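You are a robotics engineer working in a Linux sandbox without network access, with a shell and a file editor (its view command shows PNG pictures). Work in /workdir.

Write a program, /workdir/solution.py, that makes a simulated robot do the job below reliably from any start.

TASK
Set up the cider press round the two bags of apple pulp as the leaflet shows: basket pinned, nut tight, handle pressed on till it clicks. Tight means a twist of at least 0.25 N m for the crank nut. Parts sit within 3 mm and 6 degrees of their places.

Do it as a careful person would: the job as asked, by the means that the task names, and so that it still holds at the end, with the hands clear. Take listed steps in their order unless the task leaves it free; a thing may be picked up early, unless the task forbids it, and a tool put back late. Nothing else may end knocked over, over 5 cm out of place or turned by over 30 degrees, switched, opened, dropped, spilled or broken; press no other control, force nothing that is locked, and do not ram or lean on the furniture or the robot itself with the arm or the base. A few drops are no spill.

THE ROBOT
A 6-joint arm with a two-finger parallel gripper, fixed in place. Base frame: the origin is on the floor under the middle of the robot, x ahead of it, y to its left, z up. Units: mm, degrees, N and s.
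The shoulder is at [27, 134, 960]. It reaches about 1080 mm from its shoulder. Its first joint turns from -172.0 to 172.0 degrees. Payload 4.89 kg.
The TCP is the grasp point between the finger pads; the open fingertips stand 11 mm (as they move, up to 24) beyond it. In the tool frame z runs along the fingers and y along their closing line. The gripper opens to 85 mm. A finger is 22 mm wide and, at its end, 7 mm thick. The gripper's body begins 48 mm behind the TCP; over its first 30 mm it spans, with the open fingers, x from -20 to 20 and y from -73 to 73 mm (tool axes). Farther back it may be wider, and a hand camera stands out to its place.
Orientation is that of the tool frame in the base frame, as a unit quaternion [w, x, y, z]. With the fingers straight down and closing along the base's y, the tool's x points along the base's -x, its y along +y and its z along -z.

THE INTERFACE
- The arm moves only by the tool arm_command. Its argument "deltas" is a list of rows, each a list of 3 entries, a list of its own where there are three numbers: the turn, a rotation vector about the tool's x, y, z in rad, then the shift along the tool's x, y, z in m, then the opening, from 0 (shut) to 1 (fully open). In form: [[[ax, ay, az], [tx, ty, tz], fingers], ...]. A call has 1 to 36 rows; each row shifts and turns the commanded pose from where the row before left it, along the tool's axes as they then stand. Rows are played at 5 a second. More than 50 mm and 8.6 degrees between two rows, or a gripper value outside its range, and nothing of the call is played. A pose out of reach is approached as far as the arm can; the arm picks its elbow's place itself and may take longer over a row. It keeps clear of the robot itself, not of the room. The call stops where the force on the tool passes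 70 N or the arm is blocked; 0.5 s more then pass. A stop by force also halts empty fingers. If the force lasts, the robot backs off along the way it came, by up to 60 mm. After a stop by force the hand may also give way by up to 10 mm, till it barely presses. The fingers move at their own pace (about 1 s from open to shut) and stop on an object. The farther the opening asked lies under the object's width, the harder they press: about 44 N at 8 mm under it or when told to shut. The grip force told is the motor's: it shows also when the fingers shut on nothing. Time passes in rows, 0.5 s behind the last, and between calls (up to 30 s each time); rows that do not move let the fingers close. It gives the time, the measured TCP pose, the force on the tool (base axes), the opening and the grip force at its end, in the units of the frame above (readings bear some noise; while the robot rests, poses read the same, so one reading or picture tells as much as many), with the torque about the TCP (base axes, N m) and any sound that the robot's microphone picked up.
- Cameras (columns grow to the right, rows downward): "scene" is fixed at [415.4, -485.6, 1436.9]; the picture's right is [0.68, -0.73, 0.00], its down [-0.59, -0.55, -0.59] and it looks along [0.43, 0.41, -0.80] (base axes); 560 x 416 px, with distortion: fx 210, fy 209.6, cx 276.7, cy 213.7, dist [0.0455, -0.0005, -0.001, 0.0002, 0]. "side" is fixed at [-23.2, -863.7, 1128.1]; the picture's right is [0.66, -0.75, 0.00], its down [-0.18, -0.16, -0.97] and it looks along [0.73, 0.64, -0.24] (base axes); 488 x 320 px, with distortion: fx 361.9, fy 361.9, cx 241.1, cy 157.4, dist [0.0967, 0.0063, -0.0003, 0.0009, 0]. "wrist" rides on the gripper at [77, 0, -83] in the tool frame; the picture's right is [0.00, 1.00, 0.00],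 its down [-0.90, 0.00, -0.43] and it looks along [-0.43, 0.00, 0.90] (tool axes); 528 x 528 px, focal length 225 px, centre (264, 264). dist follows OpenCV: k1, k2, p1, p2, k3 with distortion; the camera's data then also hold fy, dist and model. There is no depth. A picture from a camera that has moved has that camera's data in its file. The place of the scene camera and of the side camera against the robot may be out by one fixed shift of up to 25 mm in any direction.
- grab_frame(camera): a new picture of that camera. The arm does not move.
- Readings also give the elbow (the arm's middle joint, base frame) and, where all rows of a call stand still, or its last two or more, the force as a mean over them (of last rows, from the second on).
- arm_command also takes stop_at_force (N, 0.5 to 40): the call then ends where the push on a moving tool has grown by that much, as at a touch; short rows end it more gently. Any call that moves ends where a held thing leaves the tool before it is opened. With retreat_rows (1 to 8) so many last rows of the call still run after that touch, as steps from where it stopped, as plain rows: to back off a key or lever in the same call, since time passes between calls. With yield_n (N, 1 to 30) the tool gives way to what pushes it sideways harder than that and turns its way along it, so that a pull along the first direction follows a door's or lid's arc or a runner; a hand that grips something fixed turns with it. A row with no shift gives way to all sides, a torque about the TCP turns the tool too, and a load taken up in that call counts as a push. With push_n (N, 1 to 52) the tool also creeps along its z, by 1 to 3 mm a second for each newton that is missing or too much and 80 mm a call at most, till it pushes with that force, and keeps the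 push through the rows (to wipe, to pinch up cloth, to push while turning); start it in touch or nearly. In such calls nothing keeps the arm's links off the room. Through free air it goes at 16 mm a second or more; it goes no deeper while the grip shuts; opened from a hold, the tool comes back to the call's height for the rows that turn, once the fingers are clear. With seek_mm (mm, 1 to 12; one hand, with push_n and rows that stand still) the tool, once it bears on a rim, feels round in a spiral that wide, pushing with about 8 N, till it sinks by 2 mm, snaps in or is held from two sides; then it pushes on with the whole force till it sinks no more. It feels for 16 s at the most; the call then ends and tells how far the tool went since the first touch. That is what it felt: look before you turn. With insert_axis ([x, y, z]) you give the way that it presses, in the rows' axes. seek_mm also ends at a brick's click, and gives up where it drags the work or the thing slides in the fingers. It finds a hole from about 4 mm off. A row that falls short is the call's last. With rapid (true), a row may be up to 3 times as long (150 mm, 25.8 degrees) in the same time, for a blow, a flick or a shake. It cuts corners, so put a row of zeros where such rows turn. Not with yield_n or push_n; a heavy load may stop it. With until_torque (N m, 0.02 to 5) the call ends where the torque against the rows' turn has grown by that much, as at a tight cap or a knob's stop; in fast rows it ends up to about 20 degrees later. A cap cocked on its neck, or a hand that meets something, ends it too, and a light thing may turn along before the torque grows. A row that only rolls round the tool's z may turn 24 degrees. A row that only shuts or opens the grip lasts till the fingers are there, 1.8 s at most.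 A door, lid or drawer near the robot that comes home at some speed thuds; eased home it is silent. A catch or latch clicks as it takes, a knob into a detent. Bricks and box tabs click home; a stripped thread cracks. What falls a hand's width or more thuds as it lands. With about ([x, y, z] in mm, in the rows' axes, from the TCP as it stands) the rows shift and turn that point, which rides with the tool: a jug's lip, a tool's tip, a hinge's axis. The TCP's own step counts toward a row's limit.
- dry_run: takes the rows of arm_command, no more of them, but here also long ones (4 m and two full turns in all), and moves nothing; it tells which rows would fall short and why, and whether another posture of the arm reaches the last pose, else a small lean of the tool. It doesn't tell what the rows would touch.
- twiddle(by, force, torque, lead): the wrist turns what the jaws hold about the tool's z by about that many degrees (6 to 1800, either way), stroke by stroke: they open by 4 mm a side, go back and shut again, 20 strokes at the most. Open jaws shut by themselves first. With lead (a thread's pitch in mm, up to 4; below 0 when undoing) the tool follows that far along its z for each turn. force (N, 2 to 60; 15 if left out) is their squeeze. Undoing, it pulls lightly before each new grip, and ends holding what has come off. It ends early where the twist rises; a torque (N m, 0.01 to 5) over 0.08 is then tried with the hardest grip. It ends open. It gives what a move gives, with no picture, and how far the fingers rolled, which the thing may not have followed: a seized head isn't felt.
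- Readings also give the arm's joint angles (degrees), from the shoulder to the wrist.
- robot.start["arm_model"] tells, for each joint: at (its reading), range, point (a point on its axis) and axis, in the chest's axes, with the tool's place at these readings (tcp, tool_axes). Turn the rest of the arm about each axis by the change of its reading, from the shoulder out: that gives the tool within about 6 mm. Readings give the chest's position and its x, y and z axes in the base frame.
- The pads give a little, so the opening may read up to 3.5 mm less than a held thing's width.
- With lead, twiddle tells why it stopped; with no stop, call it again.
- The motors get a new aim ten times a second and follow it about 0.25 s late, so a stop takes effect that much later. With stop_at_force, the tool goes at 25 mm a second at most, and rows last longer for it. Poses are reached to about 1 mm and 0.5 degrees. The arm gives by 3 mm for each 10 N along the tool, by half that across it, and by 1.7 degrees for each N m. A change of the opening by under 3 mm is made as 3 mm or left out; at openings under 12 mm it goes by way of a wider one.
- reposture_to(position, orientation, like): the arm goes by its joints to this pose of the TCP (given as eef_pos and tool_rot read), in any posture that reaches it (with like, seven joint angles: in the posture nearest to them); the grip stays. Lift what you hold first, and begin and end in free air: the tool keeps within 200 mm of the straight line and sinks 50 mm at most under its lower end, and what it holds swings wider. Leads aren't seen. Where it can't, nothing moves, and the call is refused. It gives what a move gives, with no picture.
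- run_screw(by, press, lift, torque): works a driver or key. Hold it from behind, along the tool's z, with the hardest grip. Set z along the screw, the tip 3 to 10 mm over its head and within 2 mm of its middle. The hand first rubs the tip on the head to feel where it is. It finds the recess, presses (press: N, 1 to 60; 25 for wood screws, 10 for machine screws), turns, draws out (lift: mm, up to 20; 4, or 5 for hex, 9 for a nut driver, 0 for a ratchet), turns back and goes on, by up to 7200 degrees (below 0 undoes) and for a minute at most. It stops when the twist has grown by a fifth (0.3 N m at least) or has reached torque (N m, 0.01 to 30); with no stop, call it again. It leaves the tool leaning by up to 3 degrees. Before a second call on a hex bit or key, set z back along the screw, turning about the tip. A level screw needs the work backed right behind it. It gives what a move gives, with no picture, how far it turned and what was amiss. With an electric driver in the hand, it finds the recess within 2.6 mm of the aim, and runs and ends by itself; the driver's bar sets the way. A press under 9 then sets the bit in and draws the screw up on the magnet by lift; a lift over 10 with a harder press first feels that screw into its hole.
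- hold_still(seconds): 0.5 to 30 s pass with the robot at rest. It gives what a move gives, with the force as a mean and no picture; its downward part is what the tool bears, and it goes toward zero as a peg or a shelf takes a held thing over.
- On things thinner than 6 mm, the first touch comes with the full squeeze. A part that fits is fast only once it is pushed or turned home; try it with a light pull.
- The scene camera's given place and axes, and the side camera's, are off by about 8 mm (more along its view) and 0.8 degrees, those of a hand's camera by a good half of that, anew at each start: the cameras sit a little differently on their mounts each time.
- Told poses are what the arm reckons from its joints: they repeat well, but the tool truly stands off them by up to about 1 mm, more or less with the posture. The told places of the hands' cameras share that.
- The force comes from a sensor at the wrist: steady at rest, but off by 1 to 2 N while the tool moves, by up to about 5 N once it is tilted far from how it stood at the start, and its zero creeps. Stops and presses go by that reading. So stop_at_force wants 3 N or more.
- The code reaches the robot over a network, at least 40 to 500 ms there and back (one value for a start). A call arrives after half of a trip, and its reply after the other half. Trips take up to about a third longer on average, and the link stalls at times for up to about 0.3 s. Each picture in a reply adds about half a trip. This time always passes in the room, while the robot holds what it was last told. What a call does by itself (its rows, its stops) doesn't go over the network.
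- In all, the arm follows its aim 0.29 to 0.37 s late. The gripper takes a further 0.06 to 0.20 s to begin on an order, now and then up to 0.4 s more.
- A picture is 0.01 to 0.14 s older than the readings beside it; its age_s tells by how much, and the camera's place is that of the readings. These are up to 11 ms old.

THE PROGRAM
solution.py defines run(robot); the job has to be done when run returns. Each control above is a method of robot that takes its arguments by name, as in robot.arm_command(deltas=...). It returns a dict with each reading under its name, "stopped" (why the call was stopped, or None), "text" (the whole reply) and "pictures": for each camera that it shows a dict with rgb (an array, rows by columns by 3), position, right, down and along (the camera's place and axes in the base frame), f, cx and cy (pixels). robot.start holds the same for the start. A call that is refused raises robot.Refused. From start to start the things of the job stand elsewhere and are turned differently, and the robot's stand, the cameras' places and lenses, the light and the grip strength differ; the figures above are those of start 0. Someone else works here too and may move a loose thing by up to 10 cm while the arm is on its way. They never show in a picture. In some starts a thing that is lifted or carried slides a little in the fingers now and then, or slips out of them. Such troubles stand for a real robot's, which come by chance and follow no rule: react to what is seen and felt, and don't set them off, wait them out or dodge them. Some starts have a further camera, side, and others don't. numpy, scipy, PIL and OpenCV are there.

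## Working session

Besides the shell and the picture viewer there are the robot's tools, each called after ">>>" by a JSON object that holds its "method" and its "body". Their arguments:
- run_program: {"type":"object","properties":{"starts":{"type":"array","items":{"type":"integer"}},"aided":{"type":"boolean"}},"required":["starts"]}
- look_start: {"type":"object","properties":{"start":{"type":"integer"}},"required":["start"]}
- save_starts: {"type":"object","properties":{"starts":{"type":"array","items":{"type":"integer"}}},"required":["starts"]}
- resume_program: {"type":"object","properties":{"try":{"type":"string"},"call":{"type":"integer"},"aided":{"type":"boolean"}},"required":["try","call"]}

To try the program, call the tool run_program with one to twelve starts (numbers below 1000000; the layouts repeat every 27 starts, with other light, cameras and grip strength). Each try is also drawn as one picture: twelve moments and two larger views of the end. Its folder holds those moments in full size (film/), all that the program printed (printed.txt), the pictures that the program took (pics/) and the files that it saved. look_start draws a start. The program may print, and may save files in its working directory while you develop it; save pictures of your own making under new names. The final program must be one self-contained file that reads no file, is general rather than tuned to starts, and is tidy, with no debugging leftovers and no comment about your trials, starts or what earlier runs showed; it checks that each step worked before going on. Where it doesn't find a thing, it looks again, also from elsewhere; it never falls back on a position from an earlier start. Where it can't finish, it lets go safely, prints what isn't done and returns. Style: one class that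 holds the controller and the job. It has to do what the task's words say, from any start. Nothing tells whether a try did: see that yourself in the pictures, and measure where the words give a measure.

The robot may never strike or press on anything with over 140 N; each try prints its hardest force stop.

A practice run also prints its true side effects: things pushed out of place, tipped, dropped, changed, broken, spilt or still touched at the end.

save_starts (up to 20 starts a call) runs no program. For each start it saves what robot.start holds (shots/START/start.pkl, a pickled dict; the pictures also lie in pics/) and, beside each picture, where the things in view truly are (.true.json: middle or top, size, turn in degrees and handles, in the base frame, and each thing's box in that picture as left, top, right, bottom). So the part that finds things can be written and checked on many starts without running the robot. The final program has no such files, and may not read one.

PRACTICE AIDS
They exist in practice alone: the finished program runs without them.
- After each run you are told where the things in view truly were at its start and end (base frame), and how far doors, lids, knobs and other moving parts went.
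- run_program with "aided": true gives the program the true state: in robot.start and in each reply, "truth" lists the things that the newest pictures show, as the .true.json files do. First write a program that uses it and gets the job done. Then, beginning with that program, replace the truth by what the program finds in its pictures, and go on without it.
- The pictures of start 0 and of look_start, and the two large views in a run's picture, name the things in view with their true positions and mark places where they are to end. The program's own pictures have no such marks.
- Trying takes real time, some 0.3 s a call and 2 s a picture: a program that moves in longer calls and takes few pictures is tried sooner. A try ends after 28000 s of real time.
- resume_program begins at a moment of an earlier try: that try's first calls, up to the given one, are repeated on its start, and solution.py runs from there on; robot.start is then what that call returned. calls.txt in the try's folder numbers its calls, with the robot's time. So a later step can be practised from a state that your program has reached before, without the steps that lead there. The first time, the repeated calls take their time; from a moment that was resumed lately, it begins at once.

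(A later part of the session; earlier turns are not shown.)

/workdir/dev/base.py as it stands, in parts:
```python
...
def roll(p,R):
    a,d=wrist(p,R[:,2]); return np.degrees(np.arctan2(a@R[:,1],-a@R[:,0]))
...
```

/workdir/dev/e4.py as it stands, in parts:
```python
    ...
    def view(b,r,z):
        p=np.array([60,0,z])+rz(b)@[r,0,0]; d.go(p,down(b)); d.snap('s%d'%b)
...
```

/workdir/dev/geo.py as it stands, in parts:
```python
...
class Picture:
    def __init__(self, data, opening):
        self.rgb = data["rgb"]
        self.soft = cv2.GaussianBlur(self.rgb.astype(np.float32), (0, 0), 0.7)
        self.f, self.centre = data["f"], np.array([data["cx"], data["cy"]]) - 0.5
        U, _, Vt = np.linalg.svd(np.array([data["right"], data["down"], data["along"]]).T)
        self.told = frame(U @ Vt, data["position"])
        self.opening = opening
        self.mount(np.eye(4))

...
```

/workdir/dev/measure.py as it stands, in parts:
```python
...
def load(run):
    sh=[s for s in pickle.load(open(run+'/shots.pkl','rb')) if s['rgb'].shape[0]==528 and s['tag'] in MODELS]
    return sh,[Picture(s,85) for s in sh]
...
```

View /workdir/tmp/s1.png

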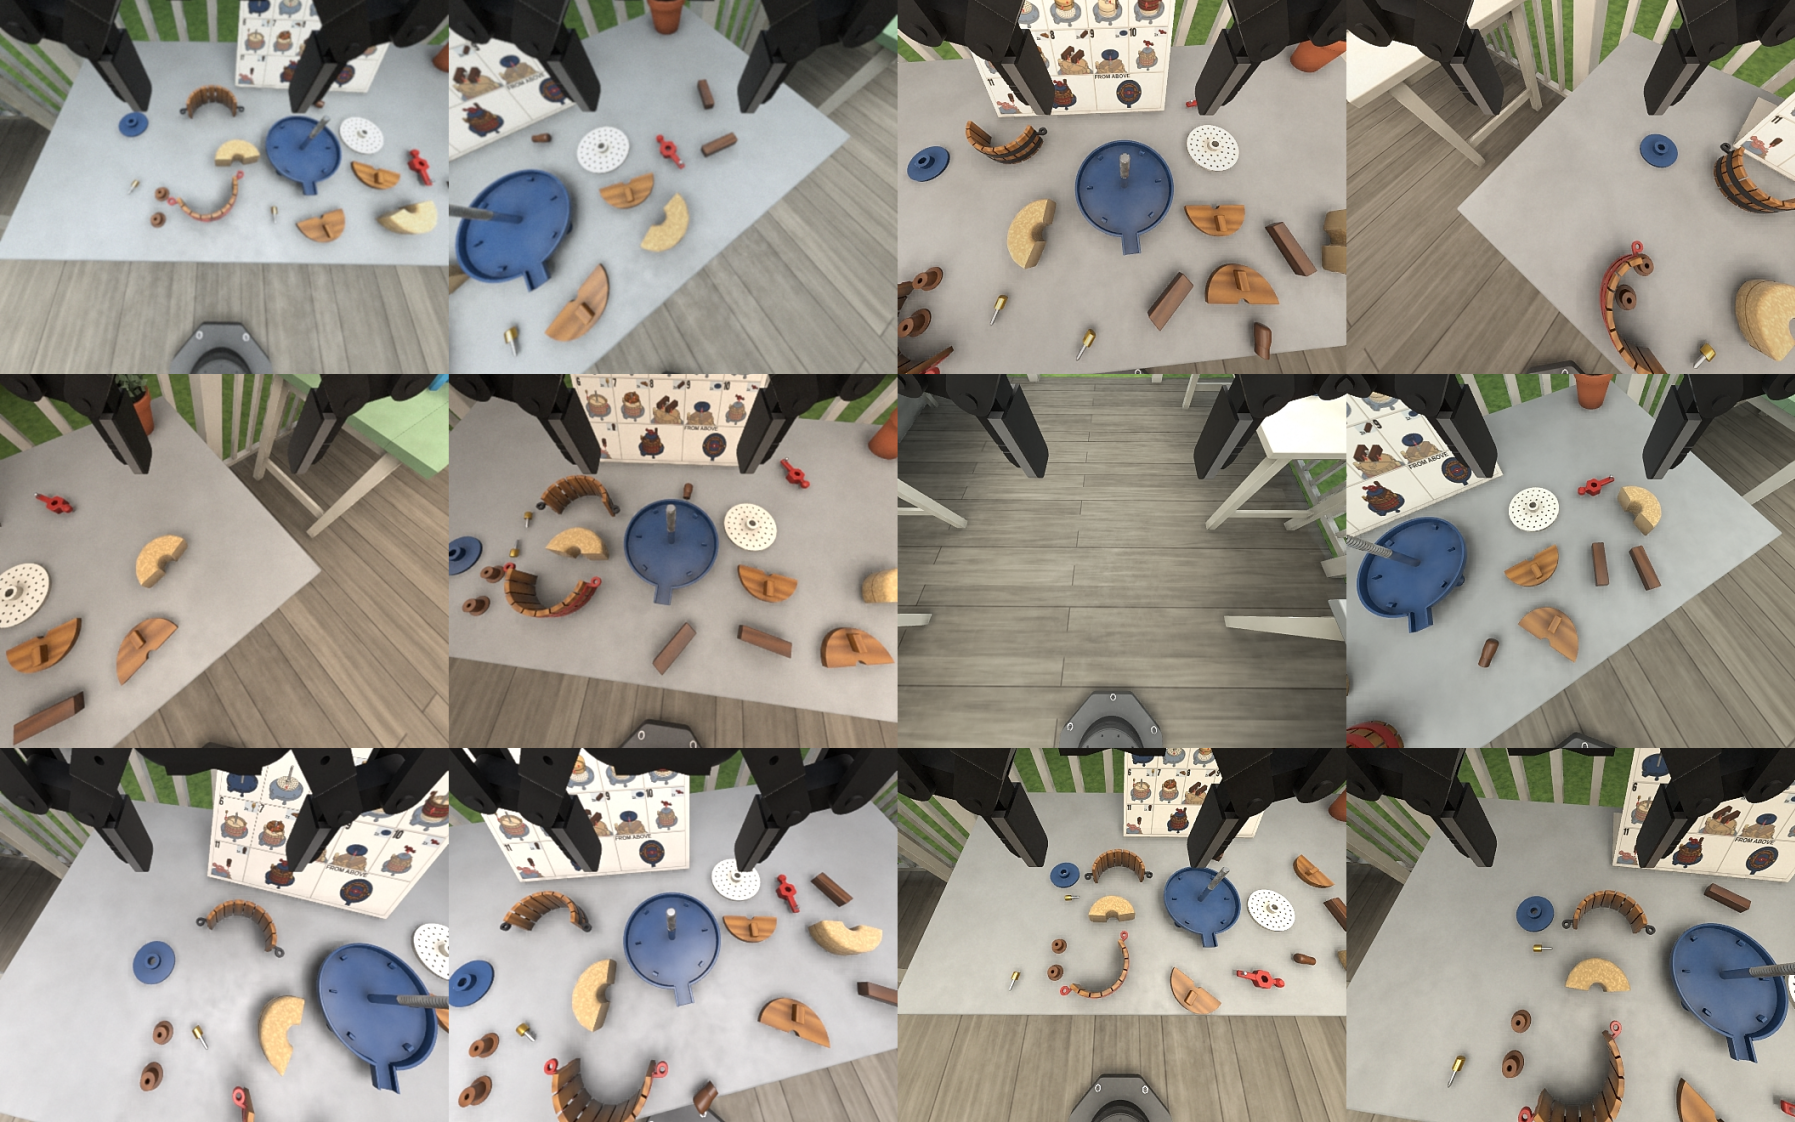

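```bash
cd /workdir; mkdir -p src; cat > src/a_geometry.py <<'E'
"""Sets up a cider press round two bags of apple pulp, in the leaflet's order.

Every part has a mesh model. Parts are found by colour and outline in the wrist camera's pictures
and located by fitting the model's edges; the same fit calibrates the camera and tells how a part
sits in the fingers. Grasps and paths are chosen against the arm's reach and a height map of the
table. Units: mm, degrees, N. Poses are 4 x 4 matrices.
"""
from itertools import product
from types import SimpleNamespace

import cv2
import numpy as np
from scipy.spatial.transform import Rotation


# ---------------------------------------------------------------- poses

def unit(v):
    v = np.asarray(v, float)
    return v / np.linalg.norm(v, axis=-1, keepdims=True)


def frame(rot=np.eye(3), pos=(0, 0, 0)):
    pose = np.eye(4)
    pose[:3, :3], pose[:3, 3] = rot, pos
    return pose


def shift(x, y, z):
    return frame(pos=(x, y, z))


def turn(axis, degrees):
    c, s = np.cos(np.radians(degrees)), np.sin(np.radians(degrees))
    i, j = {"x": (1, 2), "y": (2, 0), "z": (0, 1)}[axis]
    pose = np.eye(4)
    pose[i, i], pose[i, j], pose[j, i], pose[j, j] = c, -s, s, c
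    return pose


def twist(v):
    """The pose of a shift v[:3] and a rotation vector v[3:] (rad)."""
    return frame(Rotation.from_rotvec(v[3:]).as_matrix(), v[:3])


def inv(pose):
    return frame(pose[:3, :3].T, -pose[:3, :3].T @ pose[:3, 3])


def apply(pose, points):
    return np.asarray(points, float) @ pose[:3, :3].T + pose[:3, 3]


def raised(pose, height):
    return shift(0, 0, height) @ pose


def angle_between(a, b):
    return np.degrees(np.arccos(np.clip((np.sum(a[:3, :3] * b[:3, :3]) - 1) / 2, -1, 1)))


def heading(v):
    return np.degrees(np.arctan2(v[1], v[0]))


def wrapped(degrees, period=360):
    return (degrees + period / 2) % period - period / 2


def pointing(yaw, lean=0):
    """Fingers down, leant about their closing line to point toward yaw; the camera is behind."""
    return turn("z", yaw) @ turn("y", 180 - lean)


# ---------------------------------------------------------------- meshes

def loft(rings, closed):
    """Vertices and outward triangles of the solid through a row of cross-sections."""
    rings = np.asarray(rings, float)
    n, m = rings.shape[:2]
    faces = []
    for i, j in product(range(n if closed else n - 1), range(m)):
        a, b = i * m + j, i * m + (j + 1) % m
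        c, d = (i + 1) % n * m + j, (i + 1) % n * m + (j + 1) % m
        faces += [(a, c, d), (a, d, b)]
    if not closed:
        last = (n - 1) * m
        for j in range(1, m - 1):
            faces += [(0, j, j + 1), (last, last + j + 1, last + j)]
    vertices, faces = rings.reshape(-1, 3), np.array(faces)
    volume = np.sum(vertices[faces[:, 0]] * np.cross(vertices[faces[:, 1]], vertices[faces[:, 2]]))
    return vertices, faces if volume > 0 else faces[:, ::-1]


def lathe(profile, n=32, arc=None, at=np.eye(4)):
    r, z = np.array(profile, float).T
    a = np.radians(np.linspace(*arc, n + 1) if arc else np.arange(n) * 360 / n)[:, None]
    return loft(apply(at, np.stack([r * np.cos(a), r * np.sin(a), z + 0 * a], -1)), not arc)


def tube(r0, r1, z0, z1, n=32, arc=None, at=np.eye(4)):
    return lathe([(r0, z0), (r1, z0), (r1, z1), (r0, z1)], n, arc, at)


def prism(outline, z0, z1, at=np.eye(4)):
    return loft([apply(at, [(x, y, z) for x, y in outline]) for z in (z0, z1)], False)


def box(x0, x1, y0, y1, z0, z1):
    return prism([(x0, y0), (x1, y0), (x1, y1), (x0, y1)], z0, z1)


def half_disc(profile, gap, n=24):
    """A turned profile, cut off along y = gap."""
    r, z = np.array(profile, float).T
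    first = np.arcsin(gap / r)
    a = first + (np.pi - 2 * first) * np.linspace(0, 1, n + 1)[:, None]
    return loft(np.stack([r * np.cos(a), r * np.sin(a), z + 0 * a], -1), False)


def skin(solids, spacing):
    """Points spread over the solids' surfaces."""
    points = []
    for vertices, faces in solids:
        for corners in vertices[faces]:
            longest = np.linalg.norm(np.roll(corners, 1, 0) - np.roll(corners, 2, 0), axis=1).argmax()
            a, b, c = np.roll(corners, -longest, 0)
            u, v = np.meshgrid(*[np.linspace(0, 1, int(np.linalg.norm(e - a) / spacing) + 2) for e in (b, c)])
            inside = u + v < 1.001
            points.append(a + u[inside, None] * (b - a) + v[inside, None] * (c - a))
    points = np.vstack(points)
    cells = np.round(points / (0.6 * spacing)).astype(np.int64) @ (1, 1 << 20, 1 << 40)
    return points[np.unique(cells, return_index=True)[1]]


def make_shape(solids, paints, spacing=2.5, grain=1.0):
    """A part's model: triangles, sample points on the edges that can show, and surface points."""
    starts = np.cumsum([0] + [len(v) for v, _ in solids])
    vertices = np.vstack([v for v, _ in solids])
    faces = np.vstack([f + s for (_, f), s in zip(solids, starts)])
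    normals = np.cross(vertices[faces[:, 1]] - vertices[faces[:, 0]], vertices[faces[:, 2]] - vertices[faces[:, 0]])
    real = np.linalg.norm(normals, axis=1) > 1e-6
    faces, normals = faces[real], unit(normals[real])
    sides = {}
    for k, face in enumerate(faces.tolist()):
        for a, b in zip(face, face[1:] + face[:1]):
            sides.setdefault((min(a, b), max(a, b)), []).append(k)
    rows = []
    for (a, b), pair in sides.items():
        if len(pair) == 2 and normals[pair[0]] @ normals[pair[1]] < 0.9995:
            n = max(1, round(np.linalg.norm(vertices[a] - vertices[b]) / spacing))
            rows += [(a, b, *pair, (i + 0.5) / n) for i in range(n)]
    rows = np.array(rows)
    a, b, left, right = rows[:, :4].astype(int).T
    middle = (vertices.min(0) + vertices.max(0)) / 2
    return SimpleNamespace(
        vertices=vertices, faces=faces, normals=normals, paints=paints, middle=middle,
        radius=np.linalg.norm(vertices - middle, axis=1).max(),
        points=vertices[a] + (vertices[b] - vertices[a]) * rows[:, 4:], tangents=unit(vertices[b] - vertices[a]),
        left=normals[left], right=normals[right], crease=np.sum(normals[left] * normals[right], 1) < 0.6,
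        fine=skin(solids, grain), medium=skin(solids, 2 * grain), coarse=skin(solids, 6 * grain))


E
cat > src/b_kit.py <<'E'
# ---------------------------------------------------------------- the kit
# A part's frame has its origin under its bottom face, on its own or the spindle's axis.
# The pan's spout points along -y. Heights are measured from the table top.

PAN_FLOOR, SPINDLE_TOP = 36.0, 171.0
GRID_TOP, BAG_TOP, BOARD_TOP, BLOCK_TOP, PLATE_TOP = 44.0, 96.0, 110.0, 134.0, 154.0
EYE_X, EYE_TOP, BLOCK_X = 82.2, 54.5, 28.0
PIN_SHAFT, PEG_X, ARM_TOP, PEG_TOP = 23.0, 48.0, 18.0, 31.0


def kit_shapes():
    def disc(hole, radius, thick, hub, height, n=40):
        return [lathe([(hole, 0), (radius, 0), (radius, thick), (hub, thick), (hub, height), (hole, height)], n)]

    def basket_half(eye):
        staves = [tube(60.3, 68.1, 0, 70, 2, (81.5 + k * 19.65, 98.5 + k * 19.65)) for k in range(-4, 5)]
        hoops = [tube(68.1, 70.1, z, z + 14.5, 24, (3, 177)) for z in (9.4, 39.6)]
        return staves + hoops + [tube(3.6, 8.6, eye, eye + 6.2, 20, at=shift(x, 0, 0)) for x in (-EYE_X, EYE_X)]

    pan = [tube(89, 93.3, 33, 48.5, 56, (-81, 261)), tube(0, 89, 33, PAN_FLOOR, 56), box(-12, 12, -119.5, -88, 33, 35.9),
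           lathe([(0, PAN_FLOOR), (6.8, PAN_FLOOR), (6.8, SPINDLE_TOP - 2), (5.3, SPINDLE_TOP), (0, SPINDLE_TOP)], 24)]
    for s in (-1, 1):
        pan += [box(s * 12, s * 15.2, -119.5, -92, 33, 45), box(s * 60.7, s * 72, -1, 1, PAN_FLOOR, 44)]
    lug = [(71.7, PAN_FLOOR), (77.4, PAN_FLOOR), (77.4, 44.5), (73.9, 44.5), (71.7, 41.5)]
    pan += [prism(lug, -4.8, 4.8, turn("z", a) @ turn("x", 90)) for a in (55, 125, 235, 305)]

    angles = np.radians(np.arange(48) * 7.5)
    hub = loft([[(q * np.cos(a), q * np.sin(a), z) for q, z in ((7.3, 0), (r, 0), (r, 20), (7.3, 20))]
                for a, r in zip(angles, 18.15 + 1.3 * np.cos(6 * angles))], True)
    ball = [(10 * np.sin(a), 15 - 10 * np.cos(a)) for a in np.radians(np.arange(0, 181, 22.5))]
    nut = [hub, box(16, 55.7, -6.5, 6.5, 11.5, ARM_TOP), tube(0, 3.2, ARM_TOP, PEG_TOP, 16, at=shift(PEG_X, 0, 0)),
           lathe(ball, 16, at=shift(-32.9, 0, 0)), box(-25, -16, -5, 5, 11.5, ARM_TOP)]

    bag = [(15.9, 0), (52.4, 0), (54.8, 1), (55.8, 3.4), (55.8, 48), (54.8, 50.4), (52.4, 51.4), (15.9, 51.4)]
    board = [half_disc([(9.4, 0), (58, 0), (58, 14), (9.4, 14)], 2), box(-6.5, 6.5, 22.2, 49.7, 14, 29.5)]
    pin = [(0, 0), (1.2, 0), (2.5, 4), (2.5, PIN_SHAFT), (7.4, PIN_SHAFT), (7.4, 38), (6.4, 39), (0, 39)]
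    handle = [(0, 12), (4.2, 12), (4.2, 0), (9, 0), (9.3, 12.8), (11.1, 22), (11.3, 30.6), (10.8, 35.3), (7.9, 37.8), (0, 37.8)]
    leaflet = prism([(-77, 0), (-75, 0), (77, 263), (75, 264)], -210, 210, turn("x", 90))
    return {
        "pan": make_shape(pan, ["blue"], 3.5),
        "grid": make_shape(disc(7.8, 58.6, 8, 13, 22), ["white"]),
        "bag": make_shape([half_disc(bag, 1.8)], ["pulp", "gold"]),
        "black half": make_shape(basket_half(40.4), ["wood", "brown", "black"], 3.5),
        "red half": make_shape(basket_half(48.3), ["wood", "brown", "red"], 3.5),
        "pin": make_shape([lathe(pin, 20)], ["gold", "pulp"], 1.2),
        "board": make_shape(board, ["wood"]),
        "block": make_shape([box(-11.8, 11.8, -41.7, 41.7, 0, 23.7)], ["brown"]),
        "plate": make_shape(disc(8.1, 42, 7, 14.9, 20), ["blue"]),
        "nut": make_shape(nut, ["red"], 2),
        "handle": make_shape([lathe(handle, 20)], ["brown"], 1.5),
        "stand": make_shape(disc(3.6, 19, 3, 11, 26, 24), ["brown"]),
        "leaflet": make_shape([leaflet], ["white"], 10, 3),
    }


# ---------------------------------------------------------------- the hand

CAMERA = frame(np.array([[0, -0.9029, -0.4298], [1, 0, 0], [0, -0.4298, 0.9029]]), (76.8, 0, -82.8))


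def fingertip(opening):
    """How far the fingertips stand beyond the TCP; the links swing forward as they shut."""
    return np.sqrt(57.15 ** 2 - (opening / 2 - 5.4) ** 2) - 32.4


def finger_solids(opening):
    h, tip = opening / 2, fingertip(opening)
    knee_y, knee_z = np.interp(opening, [0, 40, 85], [65, 70, 71]), np.interp(opening, [0, 40, 85], [-73, -78, -95])
    outer = [(h + 1, tip - 38), (h + 12, tip - 34), (h + 31, tip - 44), (h + 33, tip - 56), (knee_y, knee_z + 8),
             (knee_y, knee_z - 6), (30, -92), (30, -48), (h + 3, tip - 50)]
    inner = [(h + 1, tip - 42), (h + 13, tip - 46), (20, -80), (7, -74)]
    side = frame(np.array([[0, 0, 1], [1, 0, 0], [0, 1, 0]]))
    solids = [prism([(-30, -48), (30, -48), (44, -75), (38, -98), (-38, -98), (-44, -75)], -18, 18, side)]
    for s in (-1, 1):
        solids += [prism([(s * y, z) for y, z in outer], -15, 15, side),
                   prism([(s * y, z) for y, z in inner], -19.5, 19.5, side)]
    return [box(-11, 11, s * h, s * (h + 7), tip - 38, tip) for s in (-1, 1)] + solids


def housing_solids():
    return [tube(0, 39, -150, -98, 16), box(-58, -36, -25, 25, -124, -80),
            box(64, 104, -18, 18, -122, -80), box(38, 70, -8, 8, -134, -108)]


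E
cat > src/c_vision.py <<'E'
# ---------------------------------------------------------------- pictures and edges

def make_picture(data, opening, mount):
    u, _, vt = np.linalg.svd(np.array([data["right"], data["down"], data["along"]]).T)
    pic = SimpleNamespace(soft=cv2.GaussianBlur(data["rgb"].astype(np.float32), (0, 0), 0.7), f=data["f"],
                          centre=np.array([data["cx"], data["cy"]]) - 0.5, told=frame(u @ vt, data["position"]), paints=None)
    remount(pic, mount)
    mask = np.zeros(data["rgb"].shape[:2], np.uint8)
    for vertices, faces in finger_solids(opening) + housing_solids()[:1]:
        seen = apply(inv(CAMERA @ mount), vertices)
        seen[:, 2] = np.maximum(seen[:, 2], 5)
        for corners in np.round(pixels(pic, seen)[faces]).astype(np.int32):
            cv2.fillConvexPoly(mask, corners, 1)
    pic.hand = cv2.dilate(mask, np.ones((7, 7), np.uint8)) > 0
    return pic


def remount(pic, mount):
    pic.pose = pic.told @ mount
    pic.view = inv(pic.pose)


def pixels(pic, seen):
    """Picture coordinates of points given in the camera's frame."""
    return seen[..., :2] / seen[..., 2:] * pic.f + pic.centre


def on_plane(pic, uv, height):
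    """Where the rays through picture points meet a level plane (far away if they never do)."""
    xy = (np.asarray(uv, float) - pic.centre) / pic.f
    rays = np.concatenate([xy, np.ones_like(xy[..., :1])], -1) @ pic.pose[:3, :3].T
    return pic.pose[:3, 3] + rays * (height - pic.pose[2, 3]) / np.minimum(rays[..., 2:], -1e-3)


def in_view(pic, seen):
    """Which points of the camera's frame fall inside the picture and beside the hand."""
    uv = np.round(pixels(pic, np.c_[seen[:, :2], np.maximum(seen[:, 2], 1)])).astype(int)
    good = (seen[:, 2] > 20) & ((uv > 5) & (uv < np.array(pic.hand.shape[::-1]) - 6)).all(1)
    good[good] = ~pic.hand[uv[good, 1], uv[good, 0]]
    return good


def hidden(seen, placed):
    """Which points of the camera's frame lie behind any of the (shape, pose in that frame)."""
    behind = np.zeros(len(seen), bool)
    if not len(seen):
        return behind
    uv = seen[:, :2] / seen[:, 2:]
    low, high, sight = uv.min(0), uv.max(0), unit(seen)
    for shape, pose in placed:
        middle = apply(pose, shape.middle)
        if np.min(middle @ middle - np.maximum(sight @ middle, 0) ** 2) > shape.radius ** 2:
            continue
        corners = apply(pose, shape.vertices)[shape.faces]
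        facing = np.sum(shape.normals @ pose[:3, :3].T * corners[:, 0], 1) < -1e-3
        corners = corners[facing & (corners[:, :, 2].min(1) > 5)]
        flat = corners[..., :2] / corners[..., 2:]
        corners = corners[((flat.max(1) > low) & (flat.min(1) < high)).all(1)]
        if len(corners):
            share = np.linalg.inv(corners.transpose(0, 2, 1)).transpose(1, 0, 2).astype(np.float32) @ seen.T.astype(np.float32)
            behind |= ((share.min(0) > 0) & (share.sum(0) > 1 + 1 / seen[:, 2])).any(0)
    return behind


def visible_edges(pic, shape, pose, scene):
    """Indices of the shape's edge points that the picture should show."""
    local = pic.view @ pose
    to_eye = inv(local)[:3, 3] - shape.points
    left, right = np.sum(shape.left * to_eye, 1) > 0, np.sum(shape.right * to_eye, 1) > 0
    seen = apply(local, shape.points)
    index = np.flatnonzero((left != right) | (shape.crease & left))
    index = index[in_view(pic, seen[index])]
    return index[~hidden(seen[index], [(shape, local)] + [(s, pic.view @ p) for s, p in scene])]


def match_edges(pic, seen, tangents, reach):
    """Normals in the picture, offsets along them to the nearest strong edge, and those edges' weights."""
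    uv = pixels(pic, seen)
    along = pixels(pic, seen + tangents * 0.1) - uv
    along /= np.linalg.norm(along, axis=1, keepdims=True) + 1e-9
    normal = along[:, ::-1] * (1, -1)
    steps = np.arange(-reach - 1.5, reach + 1.6, 0.5)
    line = uv[:, None] + normal[:, None] * steps[:, None]
    profile = sum(cv2.remap(pic.soft, (line + along[:, None] * k).astype(np.float32), None, cv2.INTER_LINEAR,
                            borderMode=cv2.BORDER_REPLICATE) for k in (-1.2, 0, 1.2)) / 3
    slope = np.linalg.norm(profile[:, 2:] - profile[:, :-2], axis=2)
    peak = (slope[:, 1:-1] >= slope[:, :-2]) & (slope[:, 1:-1] > slope[:, 2:])
    merit = peak * np.minimum(slope[:, 1:-1], 25) * np.exp(-0.5 * (steps[2:-2] / (0.7 * reach)) ** 2)
    rows, k = np.arange(len(seen)), merit.argmax(1)
    before, top, after = slope[rows, k], slope[rows, k + 1], slope[rows, k + 2]
    offset = steps[k + 2] + 0.25 * (after - before) / np.maximum(2 * top - before - after, 1e-3) * peak[rows, k]
    return normal, offset, np.clip((top - 3) / 9, 0, 1) * peak[rows, k]


def edge_equations(pic, shape, pose, index, reach):
    """Weighted edge offsets, and their derivatives by a motion of the part (about its middle, in base
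    axes) and by a motion of the camera."""
    local = pic.view @ pose
    seen = apply(local, shape.points[index])
    normal, offset, weight = match_edges(pic, seen, shape.tangents[index] @ local[:3, :3].T, reach)
    pull = np.c_[normal, -np.sum(normal * seen[:, :2], 1) / seen[:, 2]] * pic.f / seen[:, 2:]
    in_base = pull @ pic.pose[:3, :3].T
    lever = (shape.points[index] - shape.middle) @ pose[:3, :3].T
    return (offset, weight / (1 + (offset / (reach / 4)) ** 2),
            np.c_[in_base, np.cross(lever, in_base)], -np.c_[pull, np.cross(seen, pull)])


def moved(shape, pose, motion):
    middle = apply(pose, shape.middle)
    return shift(*middle) @ twist(motion) @ shift(*-middle) @ pose


def freedom(shifts, turns, axes=np.eye(3)):
    """Stiffness of a pose that may be off by about so many mm and degrees along the given axes."""
    both = np.kron(np.eye(2), axes)
    return both @ np.diag(1 / np.r_[shifts, np.radians(turns)] ** 2) @ both.T * 4


ON_TABLE = freedom((30, 30, 0.1), (0.05, 0.05, 30))


def fit(pics, shape, pose, stiffness, scene=(), reaches=(6, 4, 3, 2, 2)):
    """Moves the pose till the model's edges lie on the pictures'. Returns the pose, the share of edge
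    points that then match, and how many were in view."""
    total = np.zeros(6)
    for step, reach in enumerate(reaches):
        if step % 2 == 0:
            shown = [(pic, visible_edges(pic, shape, pose, scene)) for pic in pics]
        terms = [edge_equations(pic, shape, pose, index, reach)[:3] for pic, index in shown if len(index)]
        if not terms:
            return pose, 0.0, 0
        offset, weight, rows = (np.concatenate(t) for t in zip(*terms))
        motion = np.linalg.solve(stiffness + rows.T @ (rows * weight[:, None]), rows.T @ (weight * offset) - stiffness @ total)
        total += motion
        pose = moved(shape, pose, motion)
    return pose, float(np.mean(weight)), len(weight)


def calibrate(pics, parts, mount, reaches):
    """Fits the camera's mount, the table's height and the poses of the parts on it together.
    Returns the mount and how far the table is higher than was thought."""
    rise = 0.0
    for reach in reaches:
        size = 7 + 3 * len(parts)
        matrix, vector = np.diag([0.1] * 3 + [1e3] * 3 + [0.01] + [0.01, 0.01, 10] * len(parts)), np.zeros(size)
        for (k, part), pic in product(enumerate(parts), pics):
            index = visible_edges(pic, part.shape, part.pose, [(p.shape, p.pose) for p in parts if p is not part])
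            if len(index):
                offset, weight, by_part, by_camera = edge_equations(pic, part.shape, part.pose, index, reach)
                rows, columns = np.c_[by_camera, by_part[:, [2, 0, 1, 5]]], np.r_[0:7, 7 + 3 * k:10 + 3 * k]
                matrix[np.ix_(columns, columns)] += rows.T @ (rows * weight[:, None])
                vector[columns] += rows.T @ (weight * offset)
        step = np.linalg.solve(matrix, vector)
        mount, rise = mount @ twist(step[:6]), rise + step[6]
        for part, (x, y, yaw) in zip(parts, step[7:].reshape(-1, 3)):
            part.pose = moved(part.shape, part.pose, np.array([x, y, step[6], 0, 0, yaw]))
        for pic in pics:
            remount(pic, mount)
    return mount, rise


E
cat > dev/lib.py <<'E'
import glob,pickle,sys,time
exec(''.join(open(f).read() for f in sorted(glob.glob('/workdir/src/[a-y]_*.py'))))
np.set_printoptions(precision=2,suppress=True,linewidth=170)
import os
SH=kit_shapes()
NAMES={'press pan':'pan','drain grid':'grid','apple pulp bag':'bag','black basket half':'black half','red basket half':'red half','basket pin':'pin','pressing board':'board','press block':'block','thrust plate':'plate','crank nut':'nut','crank handle':'handle','leaflet':'leaflet'}
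def truth_pose(t):
    k=NAMES[t['name']]; m=SH[k].middle.copy()
    if k=='pan': m[2]=85.5
    if k=='leaflet': return shift(*t['centre'][:2],735)@turn('z',t['yaw']+90)@shift(-19,0,0)
    return shift(*t['centre'])@turn('z',t['yaw'])@(turn('y',t['tilt']) if t['tilt']>30 else np.eye(4))@shift(*-m)
def overlay(pic,items,crop=None,size=400):
    pts=[pixels(pic,apply(pic.view@P,S.points[visible_edges(pic,S,P,[x for x in items if x[1] is not P])])) for S,P in items]
    if crop is None: c=np.array([264,230.]); h=264
    else:
        uv=pts[crop] if len(pts[crop]) else np.array([[164,164],[364,364.]]); c=(uv.min(0)+uv.max(0))/2; h=max(35,(uv.max(0)-uv.min(0)).max()/2+12)
    k=size/2/h; M=np.array([[k,0,size/2-k*c[0]],[0,k,size/2-k*c[1]]])
    im=cv2.warpAffine(pic.soft[:,:,::-1],M,(size,size),flags=cv2.INTER_CUBIC); im=(255*np.clip(im/230,0,1)**.75).astype(np.uint8)
    for j,uv in enumerate(pts):
        for u in uv@M[:,:2].T+M[:,2]: cv2.circle(im,tuple(np.round(u*16).astype(int)),10,(0,255,0) if j==crop or crop is None else (255,255,0),-1,cv2.LINE_AA,4)
    return np.ascontiguousarray(im[::-1,::-1])
def sheet(ims,cols,name='/workdir/tmp/s1.png'):
    ims=list(ims)
    while len(ims)%cols: ims.append(ims[0]*0)
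    cv2.imwrite(name,np.vstack([np.hstack(ims[i:i+cols]) for i in range(0,len(ims),cols)]))
E
cat > dev/colstats.py <<'E'
exec(open('/workdir/dev/lib.py').read())
D={}; cal={}
for s in range(27,36):
    sh=pickle.load(open(f'runs/008_start{s}/shots.pkl','rb')); pics=[make_picture(x,85,np.eye(4)) for x in sh]
    th={(t['name'],tuple(t['centre'])):t for x in sh for t in x['truth']}
    parts=[SimpleNamespace(kind=NAMES[t['name']],shape=SH[NAMES[t['name']]],pose=truth_pose(t),t=t) for t in th.values()]
    use=[p for p in parts if p.kind in('pan','grid','board','block','plate','bag','nut')]
    t0=time.time(); mount,rise=calibrate(pics[3:],use,np.eye(4),(8,6,4,3,2,2))
    for p in pics: remount(p,mount)
    err=np.array([apply(p.pose,p.shape.middle)[:2]-p.t['centre'][:2] for p in use])
    print(s,mount[:3,3],np.degrees(Rotation.from_matrix(mount[:3,:3]).as_rotvec()),'rise %.2f'%rise,np.abs(err).max(0),'%.1fs'%(time.time()-t0))
    cal[s]=mount
    pan=[p for p in parts if p.kind=='pan'][0]
    for pic in pics:
        L=np.log(pic.soft+6); uv=np.stack(np.meshgrid(np.arange(528),np.arange(528)),-1)
        W=on_plane(pic,uv,735); near=(np.linalg.norm(W-pan.pose[:3,3],axis=2)<250)&~pic.hand
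        if near.sum()<8000: continue
        lab=np.zeros((528,528),np.uint8)
        for k,p in sorted(enumerate(parts),key=lambda a:-np.linalg.norm(a[1].pose[:3,3]-pic.pose[:3,3])):
            X=apply(pic.view@p.pose,p.shape.vertices); 
            if X[:,2].min()<30: continue
            for c in np.round(pixels(pic,X)[p.shape.faces]).astype(np.int32): cv2.fillConvexPoly(lab,c,k+1)
        tab=near&(cv2.dilate(lab,np.ones((9,9),np.uint8))==0); ref=np.median(L[tab],0); L=L-ref
        F=np.stack([L[...,0]-L[...,1],L[...,2]-L[...,1],L[...,1]],-1)
        D.setdefault('table',[]).append(F[tab][::60])
        for k,p in enumerate(parts):
            m=(cv2.erode((lab==k+1).astype(np.uint8),np.ones((3,3),np.uint8) if p.kind in('pin','handle') else np.ones((5,5),np.uint8))>0)&~pic.hand
            if m.sum(): f=F[m]; D.setdefault(p.kind,[]).append(f[::max(1,len(f)//150)])
pickle.dump(cal,open('tmp/cal.pkl','wb'))
ims=[]
for k,v in D.items():
    v=np.vstack(v); im=np.zeros((240,480,3),np.uint8)
    for off,(a,b,r) in enumerate([(v[:,0],v[:,1],[[-.8,1.6],[-1.4,1]]),(v[:,0],v[:,2],[[-.8,1.6],[-1.8,.6]])]):
        H=np.histogram2d(a,b,120,r)[0].T[::-1]; H=np.log1p(H)/np.log1p(H.max()); im[:,off*240:off*240+240]=cv2.resize((H*255).astype(np.uint8),(240,240),interpolation=0)[...,None]
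    im[::20,::2]|=np.array([0,70,0],np.uint8); im[::2,::20]|=np.array([0,70,0],np.uint8); im[:,80]=im[:,320]=im[100,:240]=im[60,240:]=(0,0,200)
    cv2.putText(im,k,(5,15),0,.55,(0,255,255)); ims.append(im)
sheet(ims,3)
E
python3 dev/colstats.py
```

```text
27 [-3.46 -0.13  0.84] [ 0.09  0.13 -0.56] rise -0.49 [0.82 1.42] 1.6s
28 [1.41 1.24 2.65] [-0.06  0.18  0.09] rise 0.75 [2.96 3.28] 1.1s
29 [-3.26  0.5   5.49] [ 0.01  0.07 -0.42] rise -1.03 [2.13 2.11] 0.8s
30 [-2.33 -3.16 -5.97] [-0.39  0.25 -0.02] rise -0.31 [2.13 4.17] 0.8s
31 [-2.38 -5.66  1.87] [ 0.    0.05 -0.  ] rise -3.12 [3.08 5.24] 0.9s
32 [-1.92 -0.9   6.99] [ 0.38  0.32 -0.28] rise 0.36 [1.47 1.55] 1.2s
33 [-3.27  4.21 -3.37] [-0.19  0.01  0.12] rise -0.16 [1.46 1.01] 2.2s
34 [-1.93  0.44  0.14] [-0.04  0.19 -0.24] rise 0.04 [1.28 0.69] 1.1s
35 [-1.85  2.51  1.67] [-0.3  -0.06 -0.25] rise 0.53 [1.7  0.62] 0.7s
```

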